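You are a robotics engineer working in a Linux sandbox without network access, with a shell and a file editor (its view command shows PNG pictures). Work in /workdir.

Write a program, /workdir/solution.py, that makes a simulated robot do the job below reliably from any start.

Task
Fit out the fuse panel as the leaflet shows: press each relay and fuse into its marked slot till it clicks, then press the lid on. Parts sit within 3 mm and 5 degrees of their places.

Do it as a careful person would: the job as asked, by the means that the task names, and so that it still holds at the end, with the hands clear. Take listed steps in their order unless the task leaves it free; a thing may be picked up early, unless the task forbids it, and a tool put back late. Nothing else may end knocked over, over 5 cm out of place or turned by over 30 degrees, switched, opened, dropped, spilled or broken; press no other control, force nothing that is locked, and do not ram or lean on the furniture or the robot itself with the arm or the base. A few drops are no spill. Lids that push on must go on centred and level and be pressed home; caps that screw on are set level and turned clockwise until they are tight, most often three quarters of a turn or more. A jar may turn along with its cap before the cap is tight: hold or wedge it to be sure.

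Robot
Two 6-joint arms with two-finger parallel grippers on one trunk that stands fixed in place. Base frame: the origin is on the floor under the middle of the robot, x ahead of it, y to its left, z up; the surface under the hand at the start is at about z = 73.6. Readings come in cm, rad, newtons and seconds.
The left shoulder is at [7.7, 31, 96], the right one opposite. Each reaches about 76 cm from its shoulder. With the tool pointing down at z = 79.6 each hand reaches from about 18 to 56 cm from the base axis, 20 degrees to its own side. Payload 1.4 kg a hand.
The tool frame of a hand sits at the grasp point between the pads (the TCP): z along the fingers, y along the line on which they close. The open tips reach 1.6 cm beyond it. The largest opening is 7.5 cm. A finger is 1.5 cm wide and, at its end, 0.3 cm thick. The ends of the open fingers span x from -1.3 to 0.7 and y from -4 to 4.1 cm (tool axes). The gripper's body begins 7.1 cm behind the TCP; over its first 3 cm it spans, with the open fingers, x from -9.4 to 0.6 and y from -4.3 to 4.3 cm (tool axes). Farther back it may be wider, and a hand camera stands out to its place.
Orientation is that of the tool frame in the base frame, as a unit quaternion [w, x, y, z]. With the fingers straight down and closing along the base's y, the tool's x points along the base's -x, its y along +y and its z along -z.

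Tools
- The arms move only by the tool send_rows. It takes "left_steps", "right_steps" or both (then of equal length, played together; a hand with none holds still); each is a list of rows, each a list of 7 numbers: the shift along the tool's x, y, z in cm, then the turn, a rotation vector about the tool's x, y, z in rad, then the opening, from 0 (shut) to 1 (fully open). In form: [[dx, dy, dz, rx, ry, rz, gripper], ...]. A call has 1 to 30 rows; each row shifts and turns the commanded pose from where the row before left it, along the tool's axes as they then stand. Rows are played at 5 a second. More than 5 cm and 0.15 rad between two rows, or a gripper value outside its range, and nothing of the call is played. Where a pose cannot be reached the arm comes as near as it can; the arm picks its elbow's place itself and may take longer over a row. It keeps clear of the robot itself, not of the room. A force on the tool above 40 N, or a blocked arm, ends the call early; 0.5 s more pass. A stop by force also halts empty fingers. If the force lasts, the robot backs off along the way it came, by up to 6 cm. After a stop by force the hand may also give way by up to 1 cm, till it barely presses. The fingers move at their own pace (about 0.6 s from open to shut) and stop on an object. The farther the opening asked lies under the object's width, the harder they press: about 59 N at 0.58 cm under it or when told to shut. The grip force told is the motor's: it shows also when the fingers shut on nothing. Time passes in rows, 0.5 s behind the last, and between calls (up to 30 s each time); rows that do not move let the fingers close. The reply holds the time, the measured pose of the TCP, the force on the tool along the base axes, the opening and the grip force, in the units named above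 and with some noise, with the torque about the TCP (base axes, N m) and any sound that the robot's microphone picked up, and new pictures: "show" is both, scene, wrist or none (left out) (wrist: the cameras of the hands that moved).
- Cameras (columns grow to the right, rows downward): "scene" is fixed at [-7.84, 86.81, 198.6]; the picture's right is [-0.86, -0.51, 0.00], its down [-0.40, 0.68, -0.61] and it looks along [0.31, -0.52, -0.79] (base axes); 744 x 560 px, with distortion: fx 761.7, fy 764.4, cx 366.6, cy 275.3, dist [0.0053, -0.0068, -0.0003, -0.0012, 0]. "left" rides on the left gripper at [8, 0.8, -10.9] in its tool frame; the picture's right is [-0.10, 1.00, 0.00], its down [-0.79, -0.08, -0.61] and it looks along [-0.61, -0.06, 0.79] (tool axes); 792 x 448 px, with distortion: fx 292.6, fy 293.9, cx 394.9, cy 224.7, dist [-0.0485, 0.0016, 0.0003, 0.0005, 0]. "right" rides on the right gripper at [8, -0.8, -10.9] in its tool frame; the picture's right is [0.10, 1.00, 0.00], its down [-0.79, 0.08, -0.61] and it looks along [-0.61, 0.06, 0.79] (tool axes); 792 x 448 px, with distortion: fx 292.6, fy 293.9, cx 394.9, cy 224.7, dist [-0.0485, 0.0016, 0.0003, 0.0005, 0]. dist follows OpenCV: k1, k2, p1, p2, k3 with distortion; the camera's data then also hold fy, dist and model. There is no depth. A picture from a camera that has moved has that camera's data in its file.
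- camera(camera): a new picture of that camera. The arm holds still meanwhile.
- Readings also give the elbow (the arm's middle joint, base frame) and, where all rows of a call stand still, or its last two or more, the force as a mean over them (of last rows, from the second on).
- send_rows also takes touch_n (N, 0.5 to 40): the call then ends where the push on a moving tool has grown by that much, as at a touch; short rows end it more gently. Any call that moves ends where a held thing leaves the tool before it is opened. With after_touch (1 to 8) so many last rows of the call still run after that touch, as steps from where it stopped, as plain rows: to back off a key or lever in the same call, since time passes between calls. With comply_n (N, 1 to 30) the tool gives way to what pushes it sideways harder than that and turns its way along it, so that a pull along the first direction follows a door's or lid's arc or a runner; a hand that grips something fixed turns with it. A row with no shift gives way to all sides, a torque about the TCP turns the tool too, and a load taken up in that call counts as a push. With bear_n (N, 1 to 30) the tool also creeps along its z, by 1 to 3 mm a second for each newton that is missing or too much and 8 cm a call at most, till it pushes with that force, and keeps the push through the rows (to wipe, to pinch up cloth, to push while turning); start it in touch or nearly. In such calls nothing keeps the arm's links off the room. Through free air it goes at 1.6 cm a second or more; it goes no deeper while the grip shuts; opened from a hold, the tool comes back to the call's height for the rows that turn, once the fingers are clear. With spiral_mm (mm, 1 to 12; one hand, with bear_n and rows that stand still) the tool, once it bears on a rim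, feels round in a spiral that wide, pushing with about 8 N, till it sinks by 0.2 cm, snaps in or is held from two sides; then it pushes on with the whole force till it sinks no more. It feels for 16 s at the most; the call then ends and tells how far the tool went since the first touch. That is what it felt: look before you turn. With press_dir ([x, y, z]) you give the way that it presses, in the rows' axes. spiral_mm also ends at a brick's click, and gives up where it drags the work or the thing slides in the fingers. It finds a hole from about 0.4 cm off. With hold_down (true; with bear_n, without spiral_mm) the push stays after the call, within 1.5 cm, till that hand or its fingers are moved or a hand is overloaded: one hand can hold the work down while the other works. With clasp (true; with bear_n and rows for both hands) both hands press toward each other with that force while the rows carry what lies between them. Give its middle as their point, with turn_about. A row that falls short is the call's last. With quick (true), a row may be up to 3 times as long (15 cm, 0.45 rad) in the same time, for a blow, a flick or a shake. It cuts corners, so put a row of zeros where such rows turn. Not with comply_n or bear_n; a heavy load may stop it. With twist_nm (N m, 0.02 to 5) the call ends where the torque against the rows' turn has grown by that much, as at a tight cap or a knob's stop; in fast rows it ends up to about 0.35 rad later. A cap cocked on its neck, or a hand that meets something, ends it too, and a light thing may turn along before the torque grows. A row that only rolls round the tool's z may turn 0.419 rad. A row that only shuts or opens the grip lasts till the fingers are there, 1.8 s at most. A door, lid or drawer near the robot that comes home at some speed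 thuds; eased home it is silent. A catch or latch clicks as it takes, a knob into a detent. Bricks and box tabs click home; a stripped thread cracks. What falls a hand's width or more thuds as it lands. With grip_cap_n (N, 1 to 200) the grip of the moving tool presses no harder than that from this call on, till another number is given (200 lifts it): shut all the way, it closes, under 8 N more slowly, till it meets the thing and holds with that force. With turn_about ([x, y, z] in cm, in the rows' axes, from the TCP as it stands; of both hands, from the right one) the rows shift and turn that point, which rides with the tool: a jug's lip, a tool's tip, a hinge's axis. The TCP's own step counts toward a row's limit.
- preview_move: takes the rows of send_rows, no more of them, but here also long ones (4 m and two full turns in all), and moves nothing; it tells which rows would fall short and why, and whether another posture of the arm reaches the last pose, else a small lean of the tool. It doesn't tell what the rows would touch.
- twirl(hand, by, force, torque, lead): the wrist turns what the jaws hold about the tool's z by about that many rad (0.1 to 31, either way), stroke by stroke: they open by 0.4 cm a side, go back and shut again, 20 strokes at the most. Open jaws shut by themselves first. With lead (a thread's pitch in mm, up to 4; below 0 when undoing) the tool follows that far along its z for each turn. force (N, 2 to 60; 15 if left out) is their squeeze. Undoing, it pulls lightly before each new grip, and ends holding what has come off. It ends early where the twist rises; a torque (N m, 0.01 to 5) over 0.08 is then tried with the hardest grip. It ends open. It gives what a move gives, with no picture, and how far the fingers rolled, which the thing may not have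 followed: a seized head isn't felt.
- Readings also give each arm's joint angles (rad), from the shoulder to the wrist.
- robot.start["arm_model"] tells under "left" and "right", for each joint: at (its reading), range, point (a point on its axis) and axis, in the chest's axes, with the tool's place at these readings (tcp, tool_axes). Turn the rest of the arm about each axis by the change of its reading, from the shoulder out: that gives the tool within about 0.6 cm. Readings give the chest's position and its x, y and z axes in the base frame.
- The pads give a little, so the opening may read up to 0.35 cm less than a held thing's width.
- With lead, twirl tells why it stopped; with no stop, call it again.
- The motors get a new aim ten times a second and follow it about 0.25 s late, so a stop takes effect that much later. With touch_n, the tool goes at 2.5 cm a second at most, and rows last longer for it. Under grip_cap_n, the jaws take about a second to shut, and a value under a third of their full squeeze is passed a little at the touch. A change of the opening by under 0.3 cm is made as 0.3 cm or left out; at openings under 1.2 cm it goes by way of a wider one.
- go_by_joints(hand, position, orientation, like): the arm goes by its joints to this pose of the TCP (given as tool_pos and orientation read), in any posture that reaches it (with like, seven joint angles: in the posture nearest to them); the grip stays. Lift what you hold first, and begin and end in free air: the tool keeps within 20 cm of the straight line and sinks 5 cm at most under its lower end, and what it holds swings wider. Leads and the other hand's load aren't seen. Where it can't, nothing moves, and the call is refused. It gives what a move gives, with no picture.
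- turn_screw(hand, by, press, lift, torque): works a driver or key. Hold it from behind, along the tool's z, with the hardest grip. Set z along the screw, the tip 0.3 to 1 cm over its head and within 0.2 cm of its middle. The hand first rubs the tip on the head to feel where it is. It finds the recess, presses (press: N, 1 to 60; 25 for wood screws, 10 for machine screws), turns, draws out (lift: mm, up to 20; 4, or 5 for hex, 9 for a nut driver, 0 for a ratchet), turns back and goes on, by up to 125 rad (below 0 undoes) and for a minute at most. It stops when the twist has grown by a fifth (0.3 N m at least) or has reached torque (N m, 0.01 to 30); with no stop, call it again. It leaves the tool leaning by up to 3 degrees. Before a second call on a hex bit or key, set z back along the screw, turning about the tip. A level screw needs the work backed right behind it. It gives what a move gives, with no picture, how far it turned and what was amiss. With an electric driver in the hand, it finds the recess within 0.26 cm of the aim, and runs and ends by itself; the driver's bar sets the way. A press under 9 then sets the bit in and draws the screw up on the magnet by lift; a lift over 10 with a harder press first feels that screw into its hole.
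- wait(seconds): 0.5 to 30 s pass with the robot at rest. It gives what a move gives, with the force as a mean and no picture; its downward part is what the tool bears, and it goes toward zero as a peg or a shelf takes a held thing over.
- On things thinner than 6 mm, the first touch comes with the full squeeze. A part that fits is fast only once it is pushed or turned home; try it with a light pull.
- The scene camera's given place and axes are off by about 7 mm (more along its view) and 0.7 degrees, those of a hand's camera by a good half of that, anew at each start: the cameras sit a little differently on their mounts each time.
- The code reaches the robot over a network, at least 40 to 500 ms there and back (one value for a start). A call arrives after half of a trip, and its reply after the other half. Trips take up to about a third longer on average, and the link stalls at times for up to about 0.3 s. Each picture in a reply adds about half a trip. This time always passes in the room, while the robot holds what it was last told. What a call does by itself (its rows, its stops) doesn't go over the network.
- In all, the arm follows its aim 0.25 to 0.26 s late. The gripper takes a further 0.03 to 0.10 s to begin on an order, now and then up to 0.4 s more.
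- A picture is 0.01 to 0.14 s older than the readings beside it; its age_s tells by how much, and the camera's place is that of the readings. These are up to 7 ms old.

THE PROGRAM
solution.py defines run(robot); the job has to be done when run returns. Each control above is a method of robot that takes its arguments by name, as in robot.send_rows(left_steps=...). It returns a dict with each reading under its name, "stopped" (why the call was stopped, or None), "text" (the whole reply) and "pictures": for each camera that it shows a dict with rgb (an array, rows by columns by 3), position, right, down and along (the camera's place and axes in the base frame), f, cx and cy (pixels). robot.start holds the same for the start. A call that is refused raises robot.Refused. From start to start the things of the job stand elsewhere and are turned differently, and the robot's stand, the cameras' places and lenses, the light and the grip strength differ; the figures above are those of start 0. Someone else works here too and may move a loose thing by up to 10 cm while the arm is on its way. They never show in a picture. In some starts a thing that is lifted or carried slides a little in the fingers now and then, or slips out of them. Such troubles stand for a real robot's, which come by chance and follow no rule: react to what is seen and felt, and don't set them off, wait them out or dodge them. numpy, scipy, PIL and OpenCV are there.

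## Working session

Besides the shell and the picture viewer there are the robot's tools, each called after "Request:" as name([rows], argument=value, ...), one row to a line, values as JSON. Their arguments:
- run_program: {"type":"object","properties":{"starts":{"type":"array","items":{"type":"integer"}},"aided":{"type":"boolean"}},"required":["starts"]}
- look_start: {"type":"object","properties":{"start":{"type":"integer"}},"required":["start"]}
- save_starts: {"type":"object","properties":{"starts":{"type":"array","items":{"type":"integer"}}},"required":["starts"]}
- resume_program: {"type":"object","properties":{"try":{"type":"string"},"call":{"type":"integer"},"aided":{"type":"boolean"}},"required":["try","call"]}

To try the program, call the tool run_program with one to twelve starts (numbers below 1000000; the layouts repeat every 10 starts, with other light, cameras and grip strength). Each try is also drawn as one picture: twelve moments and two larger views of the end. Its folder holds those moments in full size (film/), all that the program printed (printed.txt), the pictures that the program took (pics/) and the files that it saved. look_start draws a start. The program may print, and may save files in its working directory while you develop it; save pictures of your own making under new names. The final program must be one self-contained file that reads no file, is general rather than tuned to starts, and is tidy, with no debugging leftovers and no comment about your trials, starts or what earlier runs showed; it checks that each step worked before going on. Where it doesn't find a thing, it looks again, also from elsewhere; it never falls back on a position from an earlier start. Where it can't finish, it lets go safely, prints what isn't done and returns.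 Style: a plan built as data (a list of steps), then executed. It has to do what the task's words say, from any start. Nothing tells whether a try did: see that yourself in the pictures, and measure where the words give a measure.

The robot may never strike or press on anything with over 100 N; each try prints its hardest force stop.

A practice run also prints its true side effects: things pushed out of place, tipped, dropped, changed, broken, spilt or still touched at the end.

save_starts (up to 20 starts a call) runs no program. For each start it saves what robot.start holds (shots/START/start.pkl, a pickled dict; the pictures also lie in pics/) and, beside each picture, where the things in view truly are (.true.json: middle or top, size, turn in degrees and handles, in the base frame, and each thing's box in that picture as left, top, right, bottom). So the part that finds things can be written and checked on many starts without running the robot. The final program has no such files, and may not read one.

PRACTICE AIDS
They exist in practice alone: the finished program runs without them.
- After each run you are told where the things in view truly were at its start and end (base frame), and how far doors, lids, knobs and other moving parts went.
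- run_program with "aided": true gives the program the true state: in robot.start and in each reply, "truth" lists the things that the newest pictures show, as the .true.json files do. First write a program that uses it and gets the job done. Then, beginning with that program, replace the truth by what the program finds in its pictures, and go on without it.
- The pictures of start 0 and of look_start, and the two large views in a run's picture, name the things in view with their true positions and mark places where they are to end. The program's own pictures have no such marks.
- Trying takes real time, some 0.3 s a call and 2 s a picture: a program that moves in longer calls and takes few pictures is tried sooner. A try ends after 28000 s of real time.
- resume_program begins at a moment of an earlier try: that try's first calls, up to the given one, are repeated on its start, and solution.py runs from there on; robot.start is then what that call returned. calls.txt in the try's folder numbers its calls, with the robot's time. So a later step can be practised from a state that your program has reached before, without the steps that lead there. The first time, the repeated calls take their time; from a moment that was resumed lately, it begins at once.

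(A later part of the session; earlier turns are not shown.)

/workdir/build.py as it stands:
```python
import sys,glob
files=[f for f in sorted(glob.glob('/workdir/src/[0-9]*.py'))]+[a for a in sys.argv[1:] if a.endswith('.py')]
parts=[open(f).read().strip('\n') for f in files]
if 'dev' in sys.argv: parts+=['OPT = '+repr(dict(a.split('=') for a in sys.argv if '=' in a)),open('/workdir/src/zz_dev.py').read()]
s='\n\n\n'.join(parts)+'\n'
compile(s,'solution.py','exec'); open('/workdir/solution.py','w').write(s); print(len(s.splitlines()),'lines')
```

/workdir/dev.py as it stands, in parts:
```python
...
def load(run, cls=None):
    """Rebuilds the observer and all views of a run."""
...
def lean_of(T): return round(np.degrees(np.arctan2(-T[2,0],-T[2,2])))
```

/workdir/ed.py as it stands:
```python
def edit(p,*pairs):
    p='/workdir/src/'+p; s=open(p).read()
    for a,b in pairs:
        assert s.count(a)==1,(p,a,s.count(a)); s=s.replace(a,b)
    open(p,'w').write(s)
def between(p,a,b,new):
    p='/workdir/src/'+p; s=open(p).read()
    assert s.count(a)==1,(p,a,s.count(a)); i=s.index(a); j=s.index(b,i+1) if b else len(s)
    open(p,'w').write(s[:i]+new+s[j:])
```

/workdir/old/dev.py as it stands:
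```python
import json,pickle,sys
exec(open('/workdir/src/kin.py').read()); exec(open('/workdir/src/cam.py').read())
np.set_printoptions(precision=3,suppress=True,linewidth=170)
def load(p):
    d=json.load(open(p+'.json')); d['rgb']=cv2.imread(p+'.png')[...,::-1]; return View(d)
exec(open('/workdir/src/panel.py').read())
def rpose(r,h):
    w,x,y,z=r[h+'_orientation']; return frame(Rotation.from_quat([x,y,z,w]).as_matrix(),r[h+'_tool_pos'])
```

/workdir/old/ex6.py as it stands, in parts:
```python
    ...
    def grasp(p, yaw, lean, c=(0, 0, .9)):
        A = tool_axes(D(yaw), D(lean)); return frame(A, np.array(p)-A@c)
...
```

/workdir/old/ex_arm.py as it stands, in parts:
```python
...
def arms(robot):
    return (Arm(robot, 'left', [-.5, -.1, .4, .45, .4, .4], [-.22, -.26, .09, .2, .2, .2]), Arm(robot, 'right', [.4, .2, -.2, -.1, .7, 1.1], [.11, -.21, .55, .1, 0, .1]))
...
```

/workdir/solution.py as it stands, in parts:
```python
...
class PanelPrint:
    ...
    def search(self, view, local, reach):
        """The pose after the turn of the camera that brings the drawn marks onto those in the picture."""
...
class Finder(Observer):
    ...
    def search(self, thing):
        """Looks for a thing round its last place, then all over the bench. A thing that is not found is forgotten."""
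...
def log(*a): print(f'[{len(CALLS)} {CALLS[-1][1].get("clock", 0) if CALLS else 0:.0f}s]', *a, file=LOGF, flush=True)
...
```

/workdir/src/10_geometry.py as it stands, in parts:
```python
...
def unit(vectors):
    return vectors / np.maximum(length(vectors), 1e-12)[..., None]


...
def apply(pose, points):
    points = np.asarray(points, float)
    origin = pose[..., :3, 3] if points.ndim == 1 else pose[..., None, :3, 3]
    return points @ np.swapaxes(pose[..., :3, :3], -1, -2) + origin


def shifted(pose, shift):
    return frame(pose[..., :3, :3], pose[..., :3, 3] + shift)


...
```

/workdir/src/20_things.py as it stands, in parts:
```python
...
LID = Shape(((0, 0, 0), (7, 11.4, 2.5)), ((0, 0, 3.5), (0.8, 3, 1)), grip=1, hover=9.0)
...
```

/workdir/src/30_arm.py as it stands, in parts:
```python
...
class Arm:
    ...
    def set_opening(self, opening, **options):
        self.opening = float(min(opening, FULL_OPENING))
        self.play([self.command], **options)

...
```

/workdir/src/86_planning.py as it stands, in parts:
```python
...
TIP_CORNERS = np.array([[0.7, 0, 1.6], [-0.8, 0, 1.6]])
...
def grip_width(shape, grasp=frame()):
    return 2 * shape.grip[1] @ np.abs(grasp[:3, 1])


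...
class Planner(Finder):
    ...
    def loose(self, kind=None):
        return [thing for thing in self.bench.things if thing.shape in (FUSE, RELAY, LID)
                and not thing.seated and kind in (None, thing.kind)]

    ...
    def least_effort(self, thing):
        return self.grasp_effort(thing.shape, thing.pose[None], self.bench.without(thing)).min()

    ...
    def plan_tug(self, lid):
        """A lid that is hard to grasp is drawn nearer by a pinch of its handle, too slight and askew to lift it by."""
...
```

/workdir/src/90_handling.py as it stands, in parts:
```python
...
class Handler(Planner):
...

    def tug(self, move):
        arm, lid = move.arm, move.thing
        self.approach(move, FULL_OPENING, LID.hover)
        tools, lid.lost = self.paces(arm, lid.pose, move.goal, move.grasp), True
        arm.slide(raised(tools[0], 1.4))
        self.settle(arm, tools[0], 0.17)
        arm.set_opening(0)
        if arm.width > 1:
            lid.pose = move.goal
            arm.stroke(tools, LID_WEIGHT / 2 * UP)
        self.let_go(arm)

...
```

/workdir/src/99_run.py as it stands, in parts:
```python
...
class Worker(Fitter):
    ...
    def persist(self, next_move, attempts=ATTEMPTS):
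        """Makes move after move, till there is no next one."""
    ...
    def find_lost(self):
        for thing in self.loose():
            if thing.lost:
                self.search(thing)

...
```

Request:
run_program(starts=[67,247,819537])

```text
start 67: the program ran to its end; ended at 9 s after 3 calls; force stops 0; side effects: none; picture: runs/048_start67/film.png
truly, at the start (base frame, cm): relay middle [54.0, -10.2, 76.0], turned 97.0 degrees; relay middle [49.1, -32.9, 76.0], turned 173.0 degrees; relay middle [47.4, -24.4, 76.0], turned 0.0 degrees; relay middle [62.6, -45.4, 76.0], turned -142.0 degrees; relay middle [53.9, 4.0, 76.0], turned -126.0 degrees; maxi fuse middle [53.4, 16.8, 75.1], turned 148.0 degrees; maxi fuse middle [53.3, 46.3, 75.1], turned -29.0 degrees; maxi fuse middle [74.5, 41.3, 75.1], turned 107.0 degrees; maxi fuse middle [41.1, 18.3, 75.1], turned 20.0 degrees; maxi fuse middle [54.6, -2.1, 75.1], turned 26.0 degrees; maxi fuse middle [69.9, 21.4, 75.1], turned 74.0 degrees; maxi fuse middle [51.0, 27.2, 75.1], turned 117.0 degrees; maxi fuse middle [69.6, 47.4, 75.1], turned 157.0 degrees; maxi fuse middle [78.3, 11.8, 75.1], turned 62.0 degrees; maxi fuse middle [42.4, 12.7, 75.1], turned 58.0 degrees; fuse panel lid middle [79.2, -31.8, 78.1], turned -67.0 degrees
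truly, at the end (base frame, cm): relay middle [54.0, -10.2, 76.0], turned 97.0 degrees; relay middle [49.1, -32.9, 76.0], turned 173.0 degrees; relay middle [47.4, -24.4, 76.0], turned 0.0 degrees; relay middle [62.6, -45.4, 76.0], turned -142.0 degrees; relay middle [53.9, 4.0, 76.0], turned -126.0 degrees; maxi fuse middle [53.4, 16.8, 75.1], turned 148.0 degrees; maxi fuse middle [53.3, 46.3, 75.1], turned -29.0 degrees; maxi fuse middle [74.5, 41.3, 75.1], turned 107.0 degrees; maxi fuse middle [41.1, 18.3, 75.1], turned 20.0 degrees; maxi fuse middle [54.6, -2.1, 75.1], turned 26.0 degrees; maxi fuse middle [69.9, 21.4, 75.1], turned 74.0 degrees; maxi fuse middle [51.0, 27.2, 75.1], turned 117.0 degrees; maxi fuse middle [69.6, 47.4, 75.1], turned 157.0 degrees; maxi fuse middle [78.3, 11.8, 75.1], turned 62.0 degrees; maxi fuse middle [42.4, 12.7, 75.1], turned 58.0 degrees; fuse panel lid middle [79.2, -31.8, 78.1], turned -67.0 degrees
up 1.2 lean 68 goal [ 75.5  -37.77]
^^^^^^^^^^^^^^^^^^^^^^^^^
  File "solution.py", line 1785, in approach
    self.confirm(move.thing, self.hover(move.arm, move.thing.pose @ move.grasp, height))
    ~~~~~~~~~~~~^^^^^^^^^^^^^^^^^^^^^^^^^^^^^^^^^^^^^^^^^^^^^^^^^^^^^^^^^^^^^^^^^^^^^^^^
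  File "solution.py", line 1435, in confirm
    raise Setback(f"the {thing.kind} is not where it was")
<run_path>.Setback: the lid is not where it was

start 247: the program ran to its end; ended at 10 s after 3 calls; force stops 0; side effects: none; picture: runs/048_start247/film.png
truly, at the start (base frame, cm): relay middle [54.0, -10.3, 76.1], turned 97.0 degrees; relay middle [49.1, -32.9, 76.1], turned 173.0 degrees; relay middle [47.4, -24.4, 76.1], turned 0.0 degrees; relay middle [62.6, -45.5, 76.1], turned -142.0 degrees; relay middle [53.9, 4.0, 76.1], turned -126.0 degrees; maxi fuse middle [53.4, 16.8, 75.1], turned 148.0 degrees; maxi fuse middle [53.4, 46.3, 75.1], turned -29.0 degrees; maxi fuse middle [74.5, 41.2, 75.1], turned 107.0 degrees; maxi fuse middle [41.1, 18.3, 75.1], turned 20.0 degrees; maxi fuse middle [54.6, -2.1, 75.1], turned 26.0 degrees; maxi fuse middle [69.9, 21.4, 75.1], turned 74.0 degrees; maxi fuse middle [51.1, 27.2, 75.1], turned 117.0 degrees; maxi fuse middle [69.7, 47.4, 75.1], turned 157.0 degrees; maxi fuse middle [78.3, 11.8, 75.1], turned 62.0 degrees; maxi fuse middle [42.4, 12.7, 75.1], turned 58.0 degrees; fuse panel lid middle [79.2, -31.8, 78.2], turned -67.0 degrees
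truly, at the end (base frame, cm): relay middle [54.0, -10.3, 76.1], turned 97.0 degrees; relay middle [49.1, -32.9, 76.1], turned 173.0 degrees; relay middle [47.4, -24.4, 76.1], turned 0.0 degrees; relay middle [62.6, -45.5, 76.1], turned -142.0 degrees; relay middle [53.9, 4.0, 76.1], turned -126.0 degrees; maxi fuse middle [53.4, 16.8, 75.1], turned 148.0 degrees; maxi fuse middle [53.4, 46.3, 75.1], turned -29.0 degrees; maxi fuse middle [74.5, 41.2, 75.1], turned 107.0 degrees; maxi fuse middle [41.1, 18.3, 75.1], turned 20.0 degrees; maxi fuse middle [54.6, -2.1, 75.1], turned 26.0 degrees; maxi fuse middle [69.9, 21.4, 75.1], turned 74.0 degrees; maxi fuse middle [51.1, 27.2, 75.1], turned 117.0 degrees; maxi fuse middle [69.7, 47.4, 75.1], turned 157.0 degrees; maxi fuse middle [78.3, 11.8, 75.1], turned 62.0 degrees; maxi fuse middle [42.4, 12.7, 75.1], turned 58.0 degrees; fuse panel lid middle [79.2, -31.8, 78.2], turned -67.0 degrees
up 1.2 lean 68 goal [ 74.92 -34.17]
^^^^^^^^^^^^^^^^^^^^^^^^^
  File "solution.py", line 1785, in approach
    self.confirm(move.thing, self.hover(move.arm, move.thing.pose @ move.grasp, height))
    ~~~~~~~~~~~~^^^^^^^^^^^^^^^^^^^^^^^^^^^^^^^^^^^^^^^^^^^^^^^^^^^^^^^^^^^^^^^^^^^^^^^^
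  File "solution.py", line 1435, in confirm
    raise Setback(f"the {thing.kind} is not where it was")
<run_path>.Setback: the lid is not where it was

start 819537: the program ran to its end; ended at 9 s after 3 calls; force stops 0; side effects: none; picture: runs/048_start819537/film.png
truly, at the start (base frame, cm): relay middle [54.0, -10.2, 76.2], turned 97.0 degrees; relay middle [49.1, -32.9, 76.2], turned 173.0 degrees; relay middle [47.4, -24.4, 76.2], turned 0.0 degrees; relay middle [62.6, -45.4, 76.2], turned -142.0 degrees; relay middle [53.9, 4.0, 76.2], turned -126.0 degrees; maxi fuse middle [53.4, 16.8, 75.2], turned 148.0 degrees; maxi fuse middle [53.3, 46.3, 75.2], turned -29.0 degrees; maxi fuse middle [74.5, 41.3, 75.2], turned 107.0 degrees; maxi fuse middle [41.1, 18.3, 75.2], turned 20.0 degrees; maxi fuse middle [54.6, -2.1, 75.2], turned 26.0 degrees; maxi fuse middle [69.9, 21.4, 75.2], turned 74.0 degrees; maxi fuse middle [51.0, 27.2, 75.2], turned 117.0 degrees; maxi fuse middle [69.6, 47.4, 75.2], turned 157.0 degrees; maxi fuse middle [78.3, 11.8, 75.2], turned 62.0 degrees; maxi fuse middle [42.4, 12.7, 75.2], turned 58.0 degrees; fuse panel lid middle [79.2, -31.8, 78.3], turned -67.0 degrees
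truly, at the end (base frame, cm): relay middle [54.0, -10.2, 76.2], turned 97.0 degrees; relay middle [49.1, -32.9, 76.2], turned 173.0 degrees; relay middle [47.4, -24.4, 76.2], turned 0.0 degrees; relay middle [62.6, -45.4, 76.2], turned -142.0 degrees; relay middle [53.9, 4.0, 76.2], turned -126.0 degrees; maxi fuse middle [53.4, 16.8, 75.2], turned 148.0 degrees; maxi fuse middle [53.3, 46.3, 75.2], turned -29.0 degrees; maxi fuse middle [74.5, 41.3, 75.2], turned 107.0 degrees; maxi fuse middle [41.1, 18.3, 75.2], turned 20.0 degrees; maxi fuse middle [54.6, -2.1, 75.2], turned 26.0 degrees; maxi fuse middle [69.9, 21.4, 75.2], turned 74.0 degrees; maxi fuse middle [51.0, 27.2, 75.2], turned 117.0 degrees; maxi fuse middle [69.6, 47.4, 75.2], turned 157.0 degrees; maxi fuse middle [78.3, 11.8, 75.2], turned 62.0 degrees; maxi fuse middle [42.4, 12.7, 75.2], turned 58.0 degrees; fuse panel lid middle [79.2, -31.8, 78.3], turned -67.0 degrees
up 0.95 lean 67 goal [ 75.37 -37.83]
^^^^^^^^^^^^^^^^^^^^^^^^^
  File "solution.py", line 1785, in approach
    self.confirm(move.thing, self.hover(move.arm, move.thing.pose @ move.grasp, height))
    ~~~~~~~~~~~~^^^^^^^^^^^^^^^^^^^^^^^^^^^^^^^^^^^^^^^^^^^^^^^^^^^^^^^^^^^^^^^^^^^^^^^^
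  File "solution.py", line 1435, in confirm
    raise Setback(f"the {thing.kind} is not where it was")
<run_path>.Setback: the lid is not where it was
```

```bash
cd /workdir && grep -h snap runs/048_*/log.txt | cut -c1-120; cat > ex32.py <<'E'
def experiment(W):
    S = os.getcwd().split('start')[-1]
    def nxt():
        W.find_lost(); lid = W.loose('lid')[0]; P = lid.pose
        print('found', lid.place, 'effort', W.least_effort(lid))
        if np.isfinite(W.least_effort(lid)): return None
        for far in np.arange(1.6, -.1, -.15):
            d = far * unit((P[:3, 3] - W.arms[1].kin.base) * [1, 1, 0])
            lid.pose = shifted(P, d); m = W.plan_tug(lid); lid.pose = P
            if np.isfinite(m.cost) and (S != '819537' or apply(m.grasp, TIP_CORNERS.mean(0))[2] < 4.5): break
        m.goal = shifted(m.goal, -d)
        print('up', round(apply(m.grasp, TIP_CORNERS.mean(0))[2] - 3.5, 2), 'lean', lean_of(P @ m.grasp), 'goal', m.goal[:2, 3])
        return m
    W.persist(nxt, 6)
E
python3 build.py dev cache=1 ex32.py
```

```text
[3 10s]     snap 2  [0. 0. 0. 0. 0. 0.] 0.00
[3 9s]     snap 2  [0. 0. 0. 0. 0. 0.] 0.00
[3 9s]     snap 2  [0. 0. 0. 0. 0. 0.] 0.00
2400 lines
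```

Request:
run_program(starts=[67,247,819537])

```text
start 67: the program ran to its end; ended at 74 s after 24 calls; force stops 0; side effects: none; picture: runs/049_start67/film.png
truly, at the start (base frame, cm): relay middle [54.0, -10.2, 76.0], turned 97.0 degrees; relay middle [49.1, -32.9, 76.0], turned 173.0 degrees; relay middle [47.4, -24.4, 76.0], turned 0.0 degrees; relay middle [62.6, -45.4, 76.0], turned -142.0 degrees; relay middle [53.9, 4.0, 76.0], turned -126.0 degrees; maxi fuse middle [53.4, 16.8, 75.1], turned 148.0 degrees; maxi fuse middle [53.3, 46.3, 75.1], turned -29.0 degrees; maxi fuse middle [74.5, 41.3, 75.1], turned 107.0 degrees; maxi fuse middle [41.1, 18.3, 75.1], turned 20.0 degrees; maxi fuse middle [54.6, -2.1, 75.1], turned 26.0 degrees; maxi fuse middle [69.9, 21.4, 75.1], turned 74.0 degrees; maxi fuse middle [51.0, 27.2, 75.1], turned 117.0 degrees; maxi fuse middle [69.6, 47.4, 75.1], turned 157.0 degrees; maxi fuse middle [78.3, 11.8, 75.1], turned 62.0 degrees; maxi fuse middle [42.4, 12.7, 75.1], turned 58.0 degrees; fuse panel lid middle [79.2, -31.8, 78.1], turned -67.0 degrees
truly, at the end (base frame, cm): relay middle [54.0, -10.2, 76.0], turned 97.0 degrees; relay middle [49.1, -32.9, 76.0], turned 173.0 degrees; relay middle [47.4, -24.4, 76.0], turned 0.0 degrees; relay middle [62.6, -45.4, 76.0], turned -142.0 degrees; maxi fuse middle [53.3, 46.3, 75.1], turned -29.0 degrees; maxi fuse middle [74.5, 41.3, 75.1], turned 107.0 degrees; maxi fuse middle [41.1, 18.3, 75.1], turned 20.0 degrees; maxi fuse middle [54.6, -2.1, 75.1], turned 26.0 degrees; maxi fuse middle [69.9, 21.4, 75.1], turned 74.0 degrees; maxi fuse middle [51.0, 27.2, 75.1], turned 117.0 degrees; maxi fuse middle [69.6, 47.4, 75.1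], turned 157.0 degrees; maxi fuse middle [78.3, 11.8, 75.1], turned 62.0 degrees; maxi fuse middle [42.4, 12.7, 75.1], turned 58.0 degrees; fuse panel lid middle [76.1, -34.4, 78.1], turned -102.0 degrees; relay stand middle [63.9, -29.3, 75.5], turned -83.0 degrees
found [ 79.   -31.7   77.25] effort inf
up 1.2 lean 68 goal [ 75.1  -33.95]
Setback: the lid is not where it was.
found [ 79.3  -31.79  77.25] effort inf
up 1.2 lean 68 goal [ 75.4  -34.04]
found [ 75.87 -34.5   77.25] effort 1.3345586

start 247: the program ran to its end; ended at 53 s after 17 calls; force stops 0; side effects: none; picture: runs/049_start247/film.png
truly, at the start (base frame, cm): relay middle [54.0, -10.3, 76.1], turned 97.0 degrees; relay middle [49.1, -32.9, 76.1], turned 173.0 degrees; relay middle [47.4, -24.4, 76.1], turned 0.0 degrees; relay middle [62.6, -45.5, 76.1], turned -142.0 degrees; relay middle [53.9, 4.0, 76.1], turned -126.0 degrees; maxi fuse middle [53.4, 16.8, 75.1], turned 148.0 degrees; maxi fuse middle [53.4, 46.3, 75.1], turned -29.0 degrees; maxi fuse middle [74.5, 41.2, 75.1], turned 107.0 degrees; maxi fuse middle [41.1, 18.3, 75.1], turned 20.0 degrees; maxi fuse middle [54.6, -2.1, 75.1], turned 26.0 degrees; maxi fuse middle [69.9, 21.4, 75.1], turned 74.0 degrees; maxi fuse middle [51.1, 27.2, 75.1], turned 117.0 degrees; maxi fuse middle [69.7, 47.4, 75.1], turned 157.0 degrees; maxi fuse middle [78.3, 11.8, 75.1], turned 62.0 degrees; maxi fuse middle [42.4, 12.7, 75.1], turned 58.0 degrees; fuse panel lid middle [79.2, -31.8, 78.2], turned -67.0 degrees
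truly, at the end (base frame, cm): relay middle [49.1, -32.9, 76.1], turned 173.0 degrees; relay middle [47.4, -24.4, 76.1], turned 0.0 degrees; relay middle [62.6, -45.5, 76.1], turned -142.0 degrees; relay middle [53.9, 4.0, 76.1], turned -126.0 degrees; maxi fuse middle [53.4, 16.8, 75.1], turned 148.0 degrees; maxi fuse middle [53.4, 46.3, 75.1], turned -29.0 degrees; maxi fuse middle [74.5, 41.2, 75.1], turned 107.0 degrees; maxi fuse middle [41.1, 18.3, 75.1], turned 20.0 degrees; maxi fuse middle [54.6, -2.1, 75.1], turned 26.0 degrees; maxi fuse middle [69.9, 21.4, 75.1], turned 74.0 degrees; maxi fuse middle [51.1, 27.2, 75.1], turned 117.0 degrees; maxi fuse middle [69.7, 47.4, 75.1], turned 157.0 degrees; maxi fuse middle [78.3, 11.8, 75.1], turned 62.0 degrees; maxi fuse middle [42.4, 12.7, 75.1], turned 58.0 degrees; fuse panel lid middle [80.8, -34.3, 78.2], turned -66.0 degrees; relay stand middle [64.2, -29.3, 75.6], turned -81.0 degrees
found [ 78.81 -31.92  77.31] effort inf
up 1.2 lean 68 goal [ 74.47 -30.75]
found [ 80.56 -34.57  77.31] effort inf
persist(nxt, 6)
    ~~~~~~~~~^^^^^^^^
  File "solution.py", line 2088, in persist
    move = next_move()
  File "solution.py", line 2271, in nxt
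    m.goal = shifted(m.goal, -d)
             ~~~~~~~^^^^^^^^^^^^
  File "solution.py", line 60, in shifted
    return frame(pose[..., :3, :3], pose[..., :3, 3] + shift)
                 ~~~~^^^^^^^^^^^^^
TypeError: 'NoneType' object is not subscriptable

start 819537: the program ran to its end; ended at 64 s after 19 calls; force stops 0; side effects: none; picture: runs/049_start819537/film.png
truly, at the start (base frame, cm): relay middle [54.0, -10.2, 76.2], turned 97.0 degrees; relay middle [49.1, -32.9, 76.2], turned 173.0 degrees; relay middle [47.4, -24.4, 76.2], turned 0.0 degrees; relay middle [62.6, -45.4, 76.2], turned -142.0 degrees; relay middle [53.9, 4.0, 76.2], turned -126.0 degrees; maxi fuse middle [53.4, 16.8, 75.2], turned 148.0 degrees; maxi fuse middle [53.3, 46.3, 75.2], turned -29.0 degrees; maxi fuse middle [74.5, 41.3, 75.2], turned 107.0 degrees; maxi fuse middle [41.1, 18.3, 75.2], turned 20.0 degrees; maxi fuse middle [54.6, -2.1, 75.2], turned 26.0 degrees; maxi fuse middle [69.9, 21.4, 75.2], turned 74.0 degrees; maxi fuse middle [51.0, 27.2, 75.2], turned 117.0 degrees; maxi fuse middle [69.6, 47.4, 75.2], turned 157.0 degrees; maxi fuse middle [78.3, 11.8, 75.2], turned 62.0 degrees; maxi fuse middle [42.4, 12.7, 75.2], turned 58.0 degrees; fuse panel lid middle [79.2, -31.8, 78.3], turned -67.0 degrees
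truly, at the end (base frame, cm): relay middle [54.0, -10.2, 76.2], turned 97.0 degrees; relay middle [49.1, -32.9, 76.2], turned 173.0 degrees; relay middle [47.4, -24.4, 76.2], turned 0.0 degrees; relay middle [62.6, -45.4, 76.2], turned -142.0 degrees; relay middle [53.9, 4.0, 76.2], turned -126.0 degrees; maxi fuse middle [53.4, 16.8, 75.2], turned 148.0 degrees; maxi fuse middle [53.3, 46.3, 75.2], turned -29.0 degrees; maxi fuse middle [74.5, 41.3, 75.2], turned 107.0 degrees; maxi fuse middle [41.1, 18.3, 75.2], turned 20.0 degrees; maxi fuse middle [54.6, -2.1, 75.2], turned 26.0 degrees; maxi fuse middle [69.9, 21.4, 75.2], turned 74.0 degrees; maxi fuse middle [51.0, 27.2, 75.2], turned 117.0 degrees; maxi fuse middle [69.6, 47.4, 75.2], turned 157.0 degrees; maxi fuse middle [78.3, 11.8, 75.2], turned 62.0 degrees; maxi fuse middle [42.4, 12.7, 75.2], turned 58.0 degrees; fuse panel lid middle [75.8, -37.6, 78.3], turned -101.0 degrees
found [ 78.87 -31.77  77.42] effort inf
up 0.95 lean 67 goal [ 75.37 -37.83]
found [ 75.78 -37.61  77.42] effort 1.2950977
```

```bash
cd /workdir && cp old/final_b.py solution.py; cat > /tmp/a.py <<'E'
import glob,pickle,re
from dev import *
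for f in sorted(glob.glob('runs/03[8]*/log.txt')+glob.glob('runs/04[279]*/log.txt')):
    L=open(f).read().split('\n'); C=pickle.load(open(f[:-3]+'pkl','rb'))['calls']
    for i,l in enumerate(L):
        if 'MOVE tug' in l:
            n=int(l[1:].split()[0]); arm='right' if 'right' in l else 'left'
            sn=L[i+1].split('snap')[-1]; st=next((x.split('settled')[-1] for x in L[i+1:i+4] if 'settled' in x),'')
            print(f[5:-8],re.search(r'lean \d+',l)[0],re.sub(r'\s+',' ',sn),re.sub(r'\s+',' ',st)[:20],[c[1][arm+'_width'] for c in C[n:n+12] if c[1][arm+'_width']<7][:3])
E
python3 - < /tmp/a.py
```

```text
038_start12 lean 64  7 [ 0.7 -0.39 0.01 0.01 0.01 -0.04] 0.41  [-0.13 0.04 0.13 -0 [5.94, 5.94, 5.94]
038_start14 lean 68  10 [0. 0. 0. 0. 0. 0.] 0.00  []
038_start14 lean 68  17 [ 0.36 -0.49 0.01 0.03 0. -0.51] 0.40  [ 0.28 0.03 0.02 -0 [6.08, 6.08, 6.08]
038_start19 lean 68  10 [ 0.05 -1.84 0.03 0.06 0.01 -0.09] 0.33  [-0.15 -0.08 0.07 0 [1.55, 1.55, 1.55]
038_start20 lean 68  2 [-0.17 -0.19 -0. -0. -0. -0.1 ] 0.63  [ 0.12 -0.02 0.02 0 [5.9, 5.9, 5.9]
038_start57 lean 64  2 [ 0.68 0.26 -0.09 0.08 0.02 1.75] 0.61  [ 0.94 0.05 -0.06 - [6.04, 6.04, 6.04]
042_start110 lean 66  530 [ 0.41 -0.21 0.01 -0.02 0. 0.33] 0.63  [ 0.14 -0.01 0.08 0 [6.01, 6.01, 6.01]
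042_start19 lean 68  589 [ 0.31 -0.15 0. -0. 0. -0.19] 0.60  [-0.21 0.05 0.02 -0 [1.52, 1.52, 1.52]
042_start57 lean 64  78 [ 1.1 0.19 -0. -0.01 0.02 0.39] 0.42  [ 1.53 0.26 0.17 -0 [6.1, 6.1, 6.1]
047_start247 lean 64  74 [ 0.75 0.19 -0.04 0.01 0. 1. ] 0.28  [ 1.16 0.3 0.19 -0. [6.04, 6.04, 6.04]
047_start62 lean 64  191 [ 0.65 -0.36 0.01 -0.02 0.01 0.44] 0.41  [ 0.15 0.05 -0. 0.0 [5.92, 5.92, 5.92]
047_start819537 lean 64  83 [ 0.82 0.12 -0.03 0.03 -0.01 0.22] 0.58  [ 1.54 0.16 0.24 -0 [6.08, 6.08, 6.08]
047_start82 lean 64  195 [-0.28 -0.32 -0.01 0.03 -0.02 -0.72] 0.33  [0.13 0.05 0. 0.07  [5.9, 5.9, 5.9]
049_start247 lean 68  7 [-0.17 -0.34 0. 0. -0. -0.1 ] 0.44  [ 0.1 0.16 0.06 -0. [0.0, 1.4, 1.4]
049_start67 lean 68  6 [0. 0. 0. 0. 0. 0.] 0.00  []
049_start67 lean 68  11 [0. 0. 0. 0. 0. 0.] 0.00  [ 0.12 -0.02 0.01 0 [5.91, 5.91, 5.91]
049_start819537 lean 67  6 [ 0.51 -0.06 0.02 -0.02 -0.03 0.27] 0.52  [ 0.22 0.08 0.02 -0 [5.93, 5.93, 5.93]
```

```bash
cd /workdir && cat > /tmp/a.py <<'E'
from ed import *
edit('90_handling.py',
('''    def tug(self, move):
        arm, lid = move.arm, move.thing
''','''    def tug(self, move):
        """The fingers shut no farther than needed, lest one that alone meets the handle shove the lid away."""
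        arm, lid, width = move.arm, move.thing, grip_width(LID, move.grasp.round())
'''),
('''        arm.set_opening(0)
        if arm.width > 1:
            lid.pose''','''        arm.set_opening(width - 0.8)
        if arm.width > width - 0.45:
            lid.pose'''))
E
python3 - < /tmp/a.py; sed -i "s/        m.goal = shifted(m.goal, -d)/        if np.isinf(m.cost): return m\n        m.goal = shifted(m.goal, -d)/; s/np.arange(1.6, -.1, -.15)/(np.arange(1.6, -.1, -.15) if S == '247' else [0])/" ex32.py; python3 build.py dev cache=1 ex32.py
```

```text
2402 lines
```

Request:
run_program(starts=[247,19])

```text
start 247: the program ran to its end; ended at 185 s after 68 calls; force stops 0; side effects: none; picture: runs/050_start247/film.png
truly, at the start (base frame, cm): relay middle [54.0, -10.3, 76.1], turned 97.0 degrees; relay middle [49.1, -32.9, 76.1], turned 173.0 degrees; relay middle [47.4, -24.4, 76.1], turned 0.0 degrees; relay middle [62.6, -45.5, 76.1], turned -142.0 degrees; relay middle [53.9, 4.0, 76.1], turned -126.0 degrees; maxi fuse middle [53.4, 16.8, 75.1], turned 148.0 degrees; maxi fuse middle [53.4, 46.3, 75.1], turned -29.0 degrees; maxi fuse middle [74.5, 41.2, 75.1], turned 107.0 degrees; maxi fuse middle [41.1, 18.3, 75.1], turned 20.0 degrees; maxi fuse middle [54.6, -2.1, 75.1], turned 26.0 degrees; maxi fuse middle [69.9, 21.4, 75.1], turned 74.0 degrees; maxi fuse middle [51.1, 27.2, 75.1], turned 117.0 degrees; maxi fuse middle [69.7, 47.4, 75.1], turned 157.0 degrees; maxi fuse middle [78.3, 11.8, 75.1], turned 62.0 degrees; maxi fuse middle [42.4, 12.7, 75.1], turned 58.0 degrees; fuse panel lid middle [79.2, -31.8, 78.2], turned -67.0 degrees
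truly, at the end (base frame, cm): relay middle [54.0, -10.3, 76.1], turned 97.0 degrees; relay middle [49.1, -32.9, 76.1], turned 173.0 degrees; relay middle [47.4, -24.4, 76.1], turned 0.0 degrees; relay middle [62.6, -45.5, 76.1], turned -142.0 degrees; relay middle [53.9, 4.0, 76.1], turned -126.0 degrees; maxi fuse middle [53.4, 16.8, 75.1], turned 148.0 degrees; maxi fuse middle [53.4, 46.3, 75.1], turned -29.0 degrees; maxi fuse middle [74.5, 41.2, 75.1], turned 107.0 degrees; maxi fuse middle [41.1, 18.3, 75.1], turned 20.0 degrees; maxi fuse middle [54.6, -2.1, 75.1], turned 26.0 degrees; maxi fuse middle [69.9, 21.4, 75.1], turned 74.0 degrees; maxi fuse middle [51.1, 27.2, 75.1], turned 117.0 degrees; maxi fuse middle [69.7, 47.4, 75.1], turned 157.0 degrees; maxi fuse middle [78.3, 11.8, 75.1], turned 62.0 degrees; maxi fuse middle [42.4, 12.7, 75.1], turned 58.0 degrees; fuse panel lid middle [75.7, -36.4, 78.2], turned -92.0 degrees
found [ 78.81 -31.92  77.31] effort inf
up 1.2 lean 68 goal [ 74.47 -30.75]
Setback: the lid is not where it was.
found [ 79.   -32.06  77.31] effort inf
up 1.2 lean 68 goal [ 74.65 -30.89]
found [ 79.09 -32.61  77.31] effort inf
up 1.2 lean 68 goal [ 74.75 -33.78]
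found [ 79.49 -32.94  77.31] effort inf
up 1.2 lean 68 goal [ 75.59 -35.19]
found [ 79.41 -33.23  77.31] effort inf
up 1.2 lean 68 goal [ 75.51 -35.48]
found [ 79.67 -33.83  77.31] effort inf
up 1.2 lean 68 goal [ 75.77 -36.08]
Traceback (most recent call last):
  File "solution.py", line 2398, in run
    if ex: experiment(W)
           ~~~~~~~~~~^^^
  File "solution.py", line 2276, in experiment
    W.persist(nxt, 6)
    ~~~~~~~~~^^^^^^^^
  File "solution.py", line 2098, in persist
    raise Setback(reason)
<run_path>.Setback: the lid is not where it was

start 19: the program ran to its end; ended at 91 s after 23 calls; force stops 0; side effects: none; picture: runs/050_start19/film.png
truly, at the start (base frame, cm): relay middle [35.5, -18.9, 75.6], turned 26.0 degrees; relay middle [68.5, 9.4, 75.6], turned 136.0 degrees; relay middle [60.8, -19.9, 75.6], turned 13.0 degrees; relay middle [67.4, 18.1, 75.6], turned -8.0 degrees; relay middle [40.9, 0.0, 75.6], turned 15.0 degrees; maxi fuse middle [32.4, 17.8, 74.6], turned 128.0 degrees; maxi fuse middle [63.6, 25.0, 74.6], turned -169.0 degrees; maxi fuse middle [60.8, 43.4, 74.6], turned -80.0 degrees; maxi fuse middle [34.7, 24.4, 74.6], turned 99.0 degrees; maxi fuse middle [37.7, 10.3, 74.6], turned -55.0 degrees; maxi fuse middle [34.8, 32.1, 74.6], turned 153.0 degrees; maxi fuse middle [33.7, 45.8, 74.6], turned 160.0 degrees; maxi fuse middle [53.6, 52.8, 74.6], turned 19.0 degrees; maxi fuse middle [64.7, 32.5, 74.6], turned 68.0 degrees; maxi fuse middle [39.8, 19.3, 74.6], turned 39.0 degrees; fuse panel lid middle [78.8, -20.2, 77.7], turned -142.0 degrees
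truly, at the end (base frame, cm): relay middle [35.5, -18.9, 75.6], turned 26.0 degrees; relay middle [68.5, 9.4, 75.6], turned 136.0 degrees; relay middle [60.8, -19.9, 75.6], turned 13.0 degrees; relay middle [67.4, 18.1, 75.6], turned -8.0 degrees; maxi fuse middle [32.4, 17.8, 74.6], turned 128.0 degrees; maxi fuse middle [63.6, 25.0, 74.6], turned -169.0 degrees; maxi fuse middle [60.8, 43.4, 74.6], turned -80.0 degrees; maxi fuse middle [34.7, 24.4, 74.6], turned 99.0 degrees; maxi fuse middle [37.7, 10.3, 74.6], turned -55.0 degrees; maxi fuse middle [34.8, 32.1, 74.6], turned 153.0 degrees; maxi fuse middle [33.7, 45.8, 74.6], turned 160.0 degrees; maxi fuse middle [53.6, 52.8, 74.6], turned 19.0 degrees; maxi fuse middle [64.7, 32.5, 74.6], turned 68.0 degrees; maxi fuse middle [39.8, 19.3, 74.6], turned 39.0 degrees; fuse panel lid middle [67.6, -27.2, 77.7], turned -149.0 degrees; relay stand middle [50.7, -17.1, 75.1], turned -84.0 degrees
found [ 78.63 -20.23  76.89] effort inf
up 0.5 lean 68 goal [ 66.5  -27.23]
found [ 67.64 -27.32  76.89] effort 0.21906735
```

```bash
cd /workdir && python3 build.py && wc solution.py && diff solution.py old/final_b.py
```

```text
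2259 lines
  2259  13806 118480 solution.py
1709,1710c1709
<         leans = np.radians([53, 57, 61, 64, 65, 66, 67, 68])
<         yaw, skew, lean, lift = grid(np.arange(4) * np.pi / 2, np.linspace(-0.18, 0.18, 5), leans, [0, 0.2, 0.45, 0.7]).T
---
>         yaw, skew, lean = grid(np.arange(4) * np.pi / 2, [-0.18, -0.09, 0, 0.09, 0.18], np.radians([53, 57, 61, 64, 66, 68])).T
1712c1711
<         tips = LID.grip[0] + heading(yaw) * (1 - LID.grip[1]) + np.outer(0.5 + lift, UP)
---
>         tips = LID.grip[0] + heading(yaw) * (1 - LID.grip[1]) + 0.5 * UP
1714c1713
<         efforts = self.effort(lid.pose @ pinches, obstacles, FULL_OPENING, 3) + 4 * (np.abs(skew) + lift)[:, None]
---
>         efforts = self.effort(lid.pose @ pinches, obstacles, FULL_OPENING, 3) + 4 * np.abs(skew)[:, None]
1896,1897c1895
<         """The fingers shut no farther than needed, lest one that alone meets the handle shove the lid away."""
<         arm, lid, width = move.arm, move.thing, grip_width(LID, move.grasp.round())
---
>         arm, lid = move.arm, move.thing
1902,1903c1900,1901
<         arm.set_opening(width - 0.8)
<         if arm.width > width - 0.45:
---
>         arm.set_opening(0)
>         if arm.width > 1:
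```

```bash
cd /workdir && cp solution.py old/final_c.py && python3 -c "import ast;ast.parse(open('solution.py').read());print('ok')"
```

```text
ok
```

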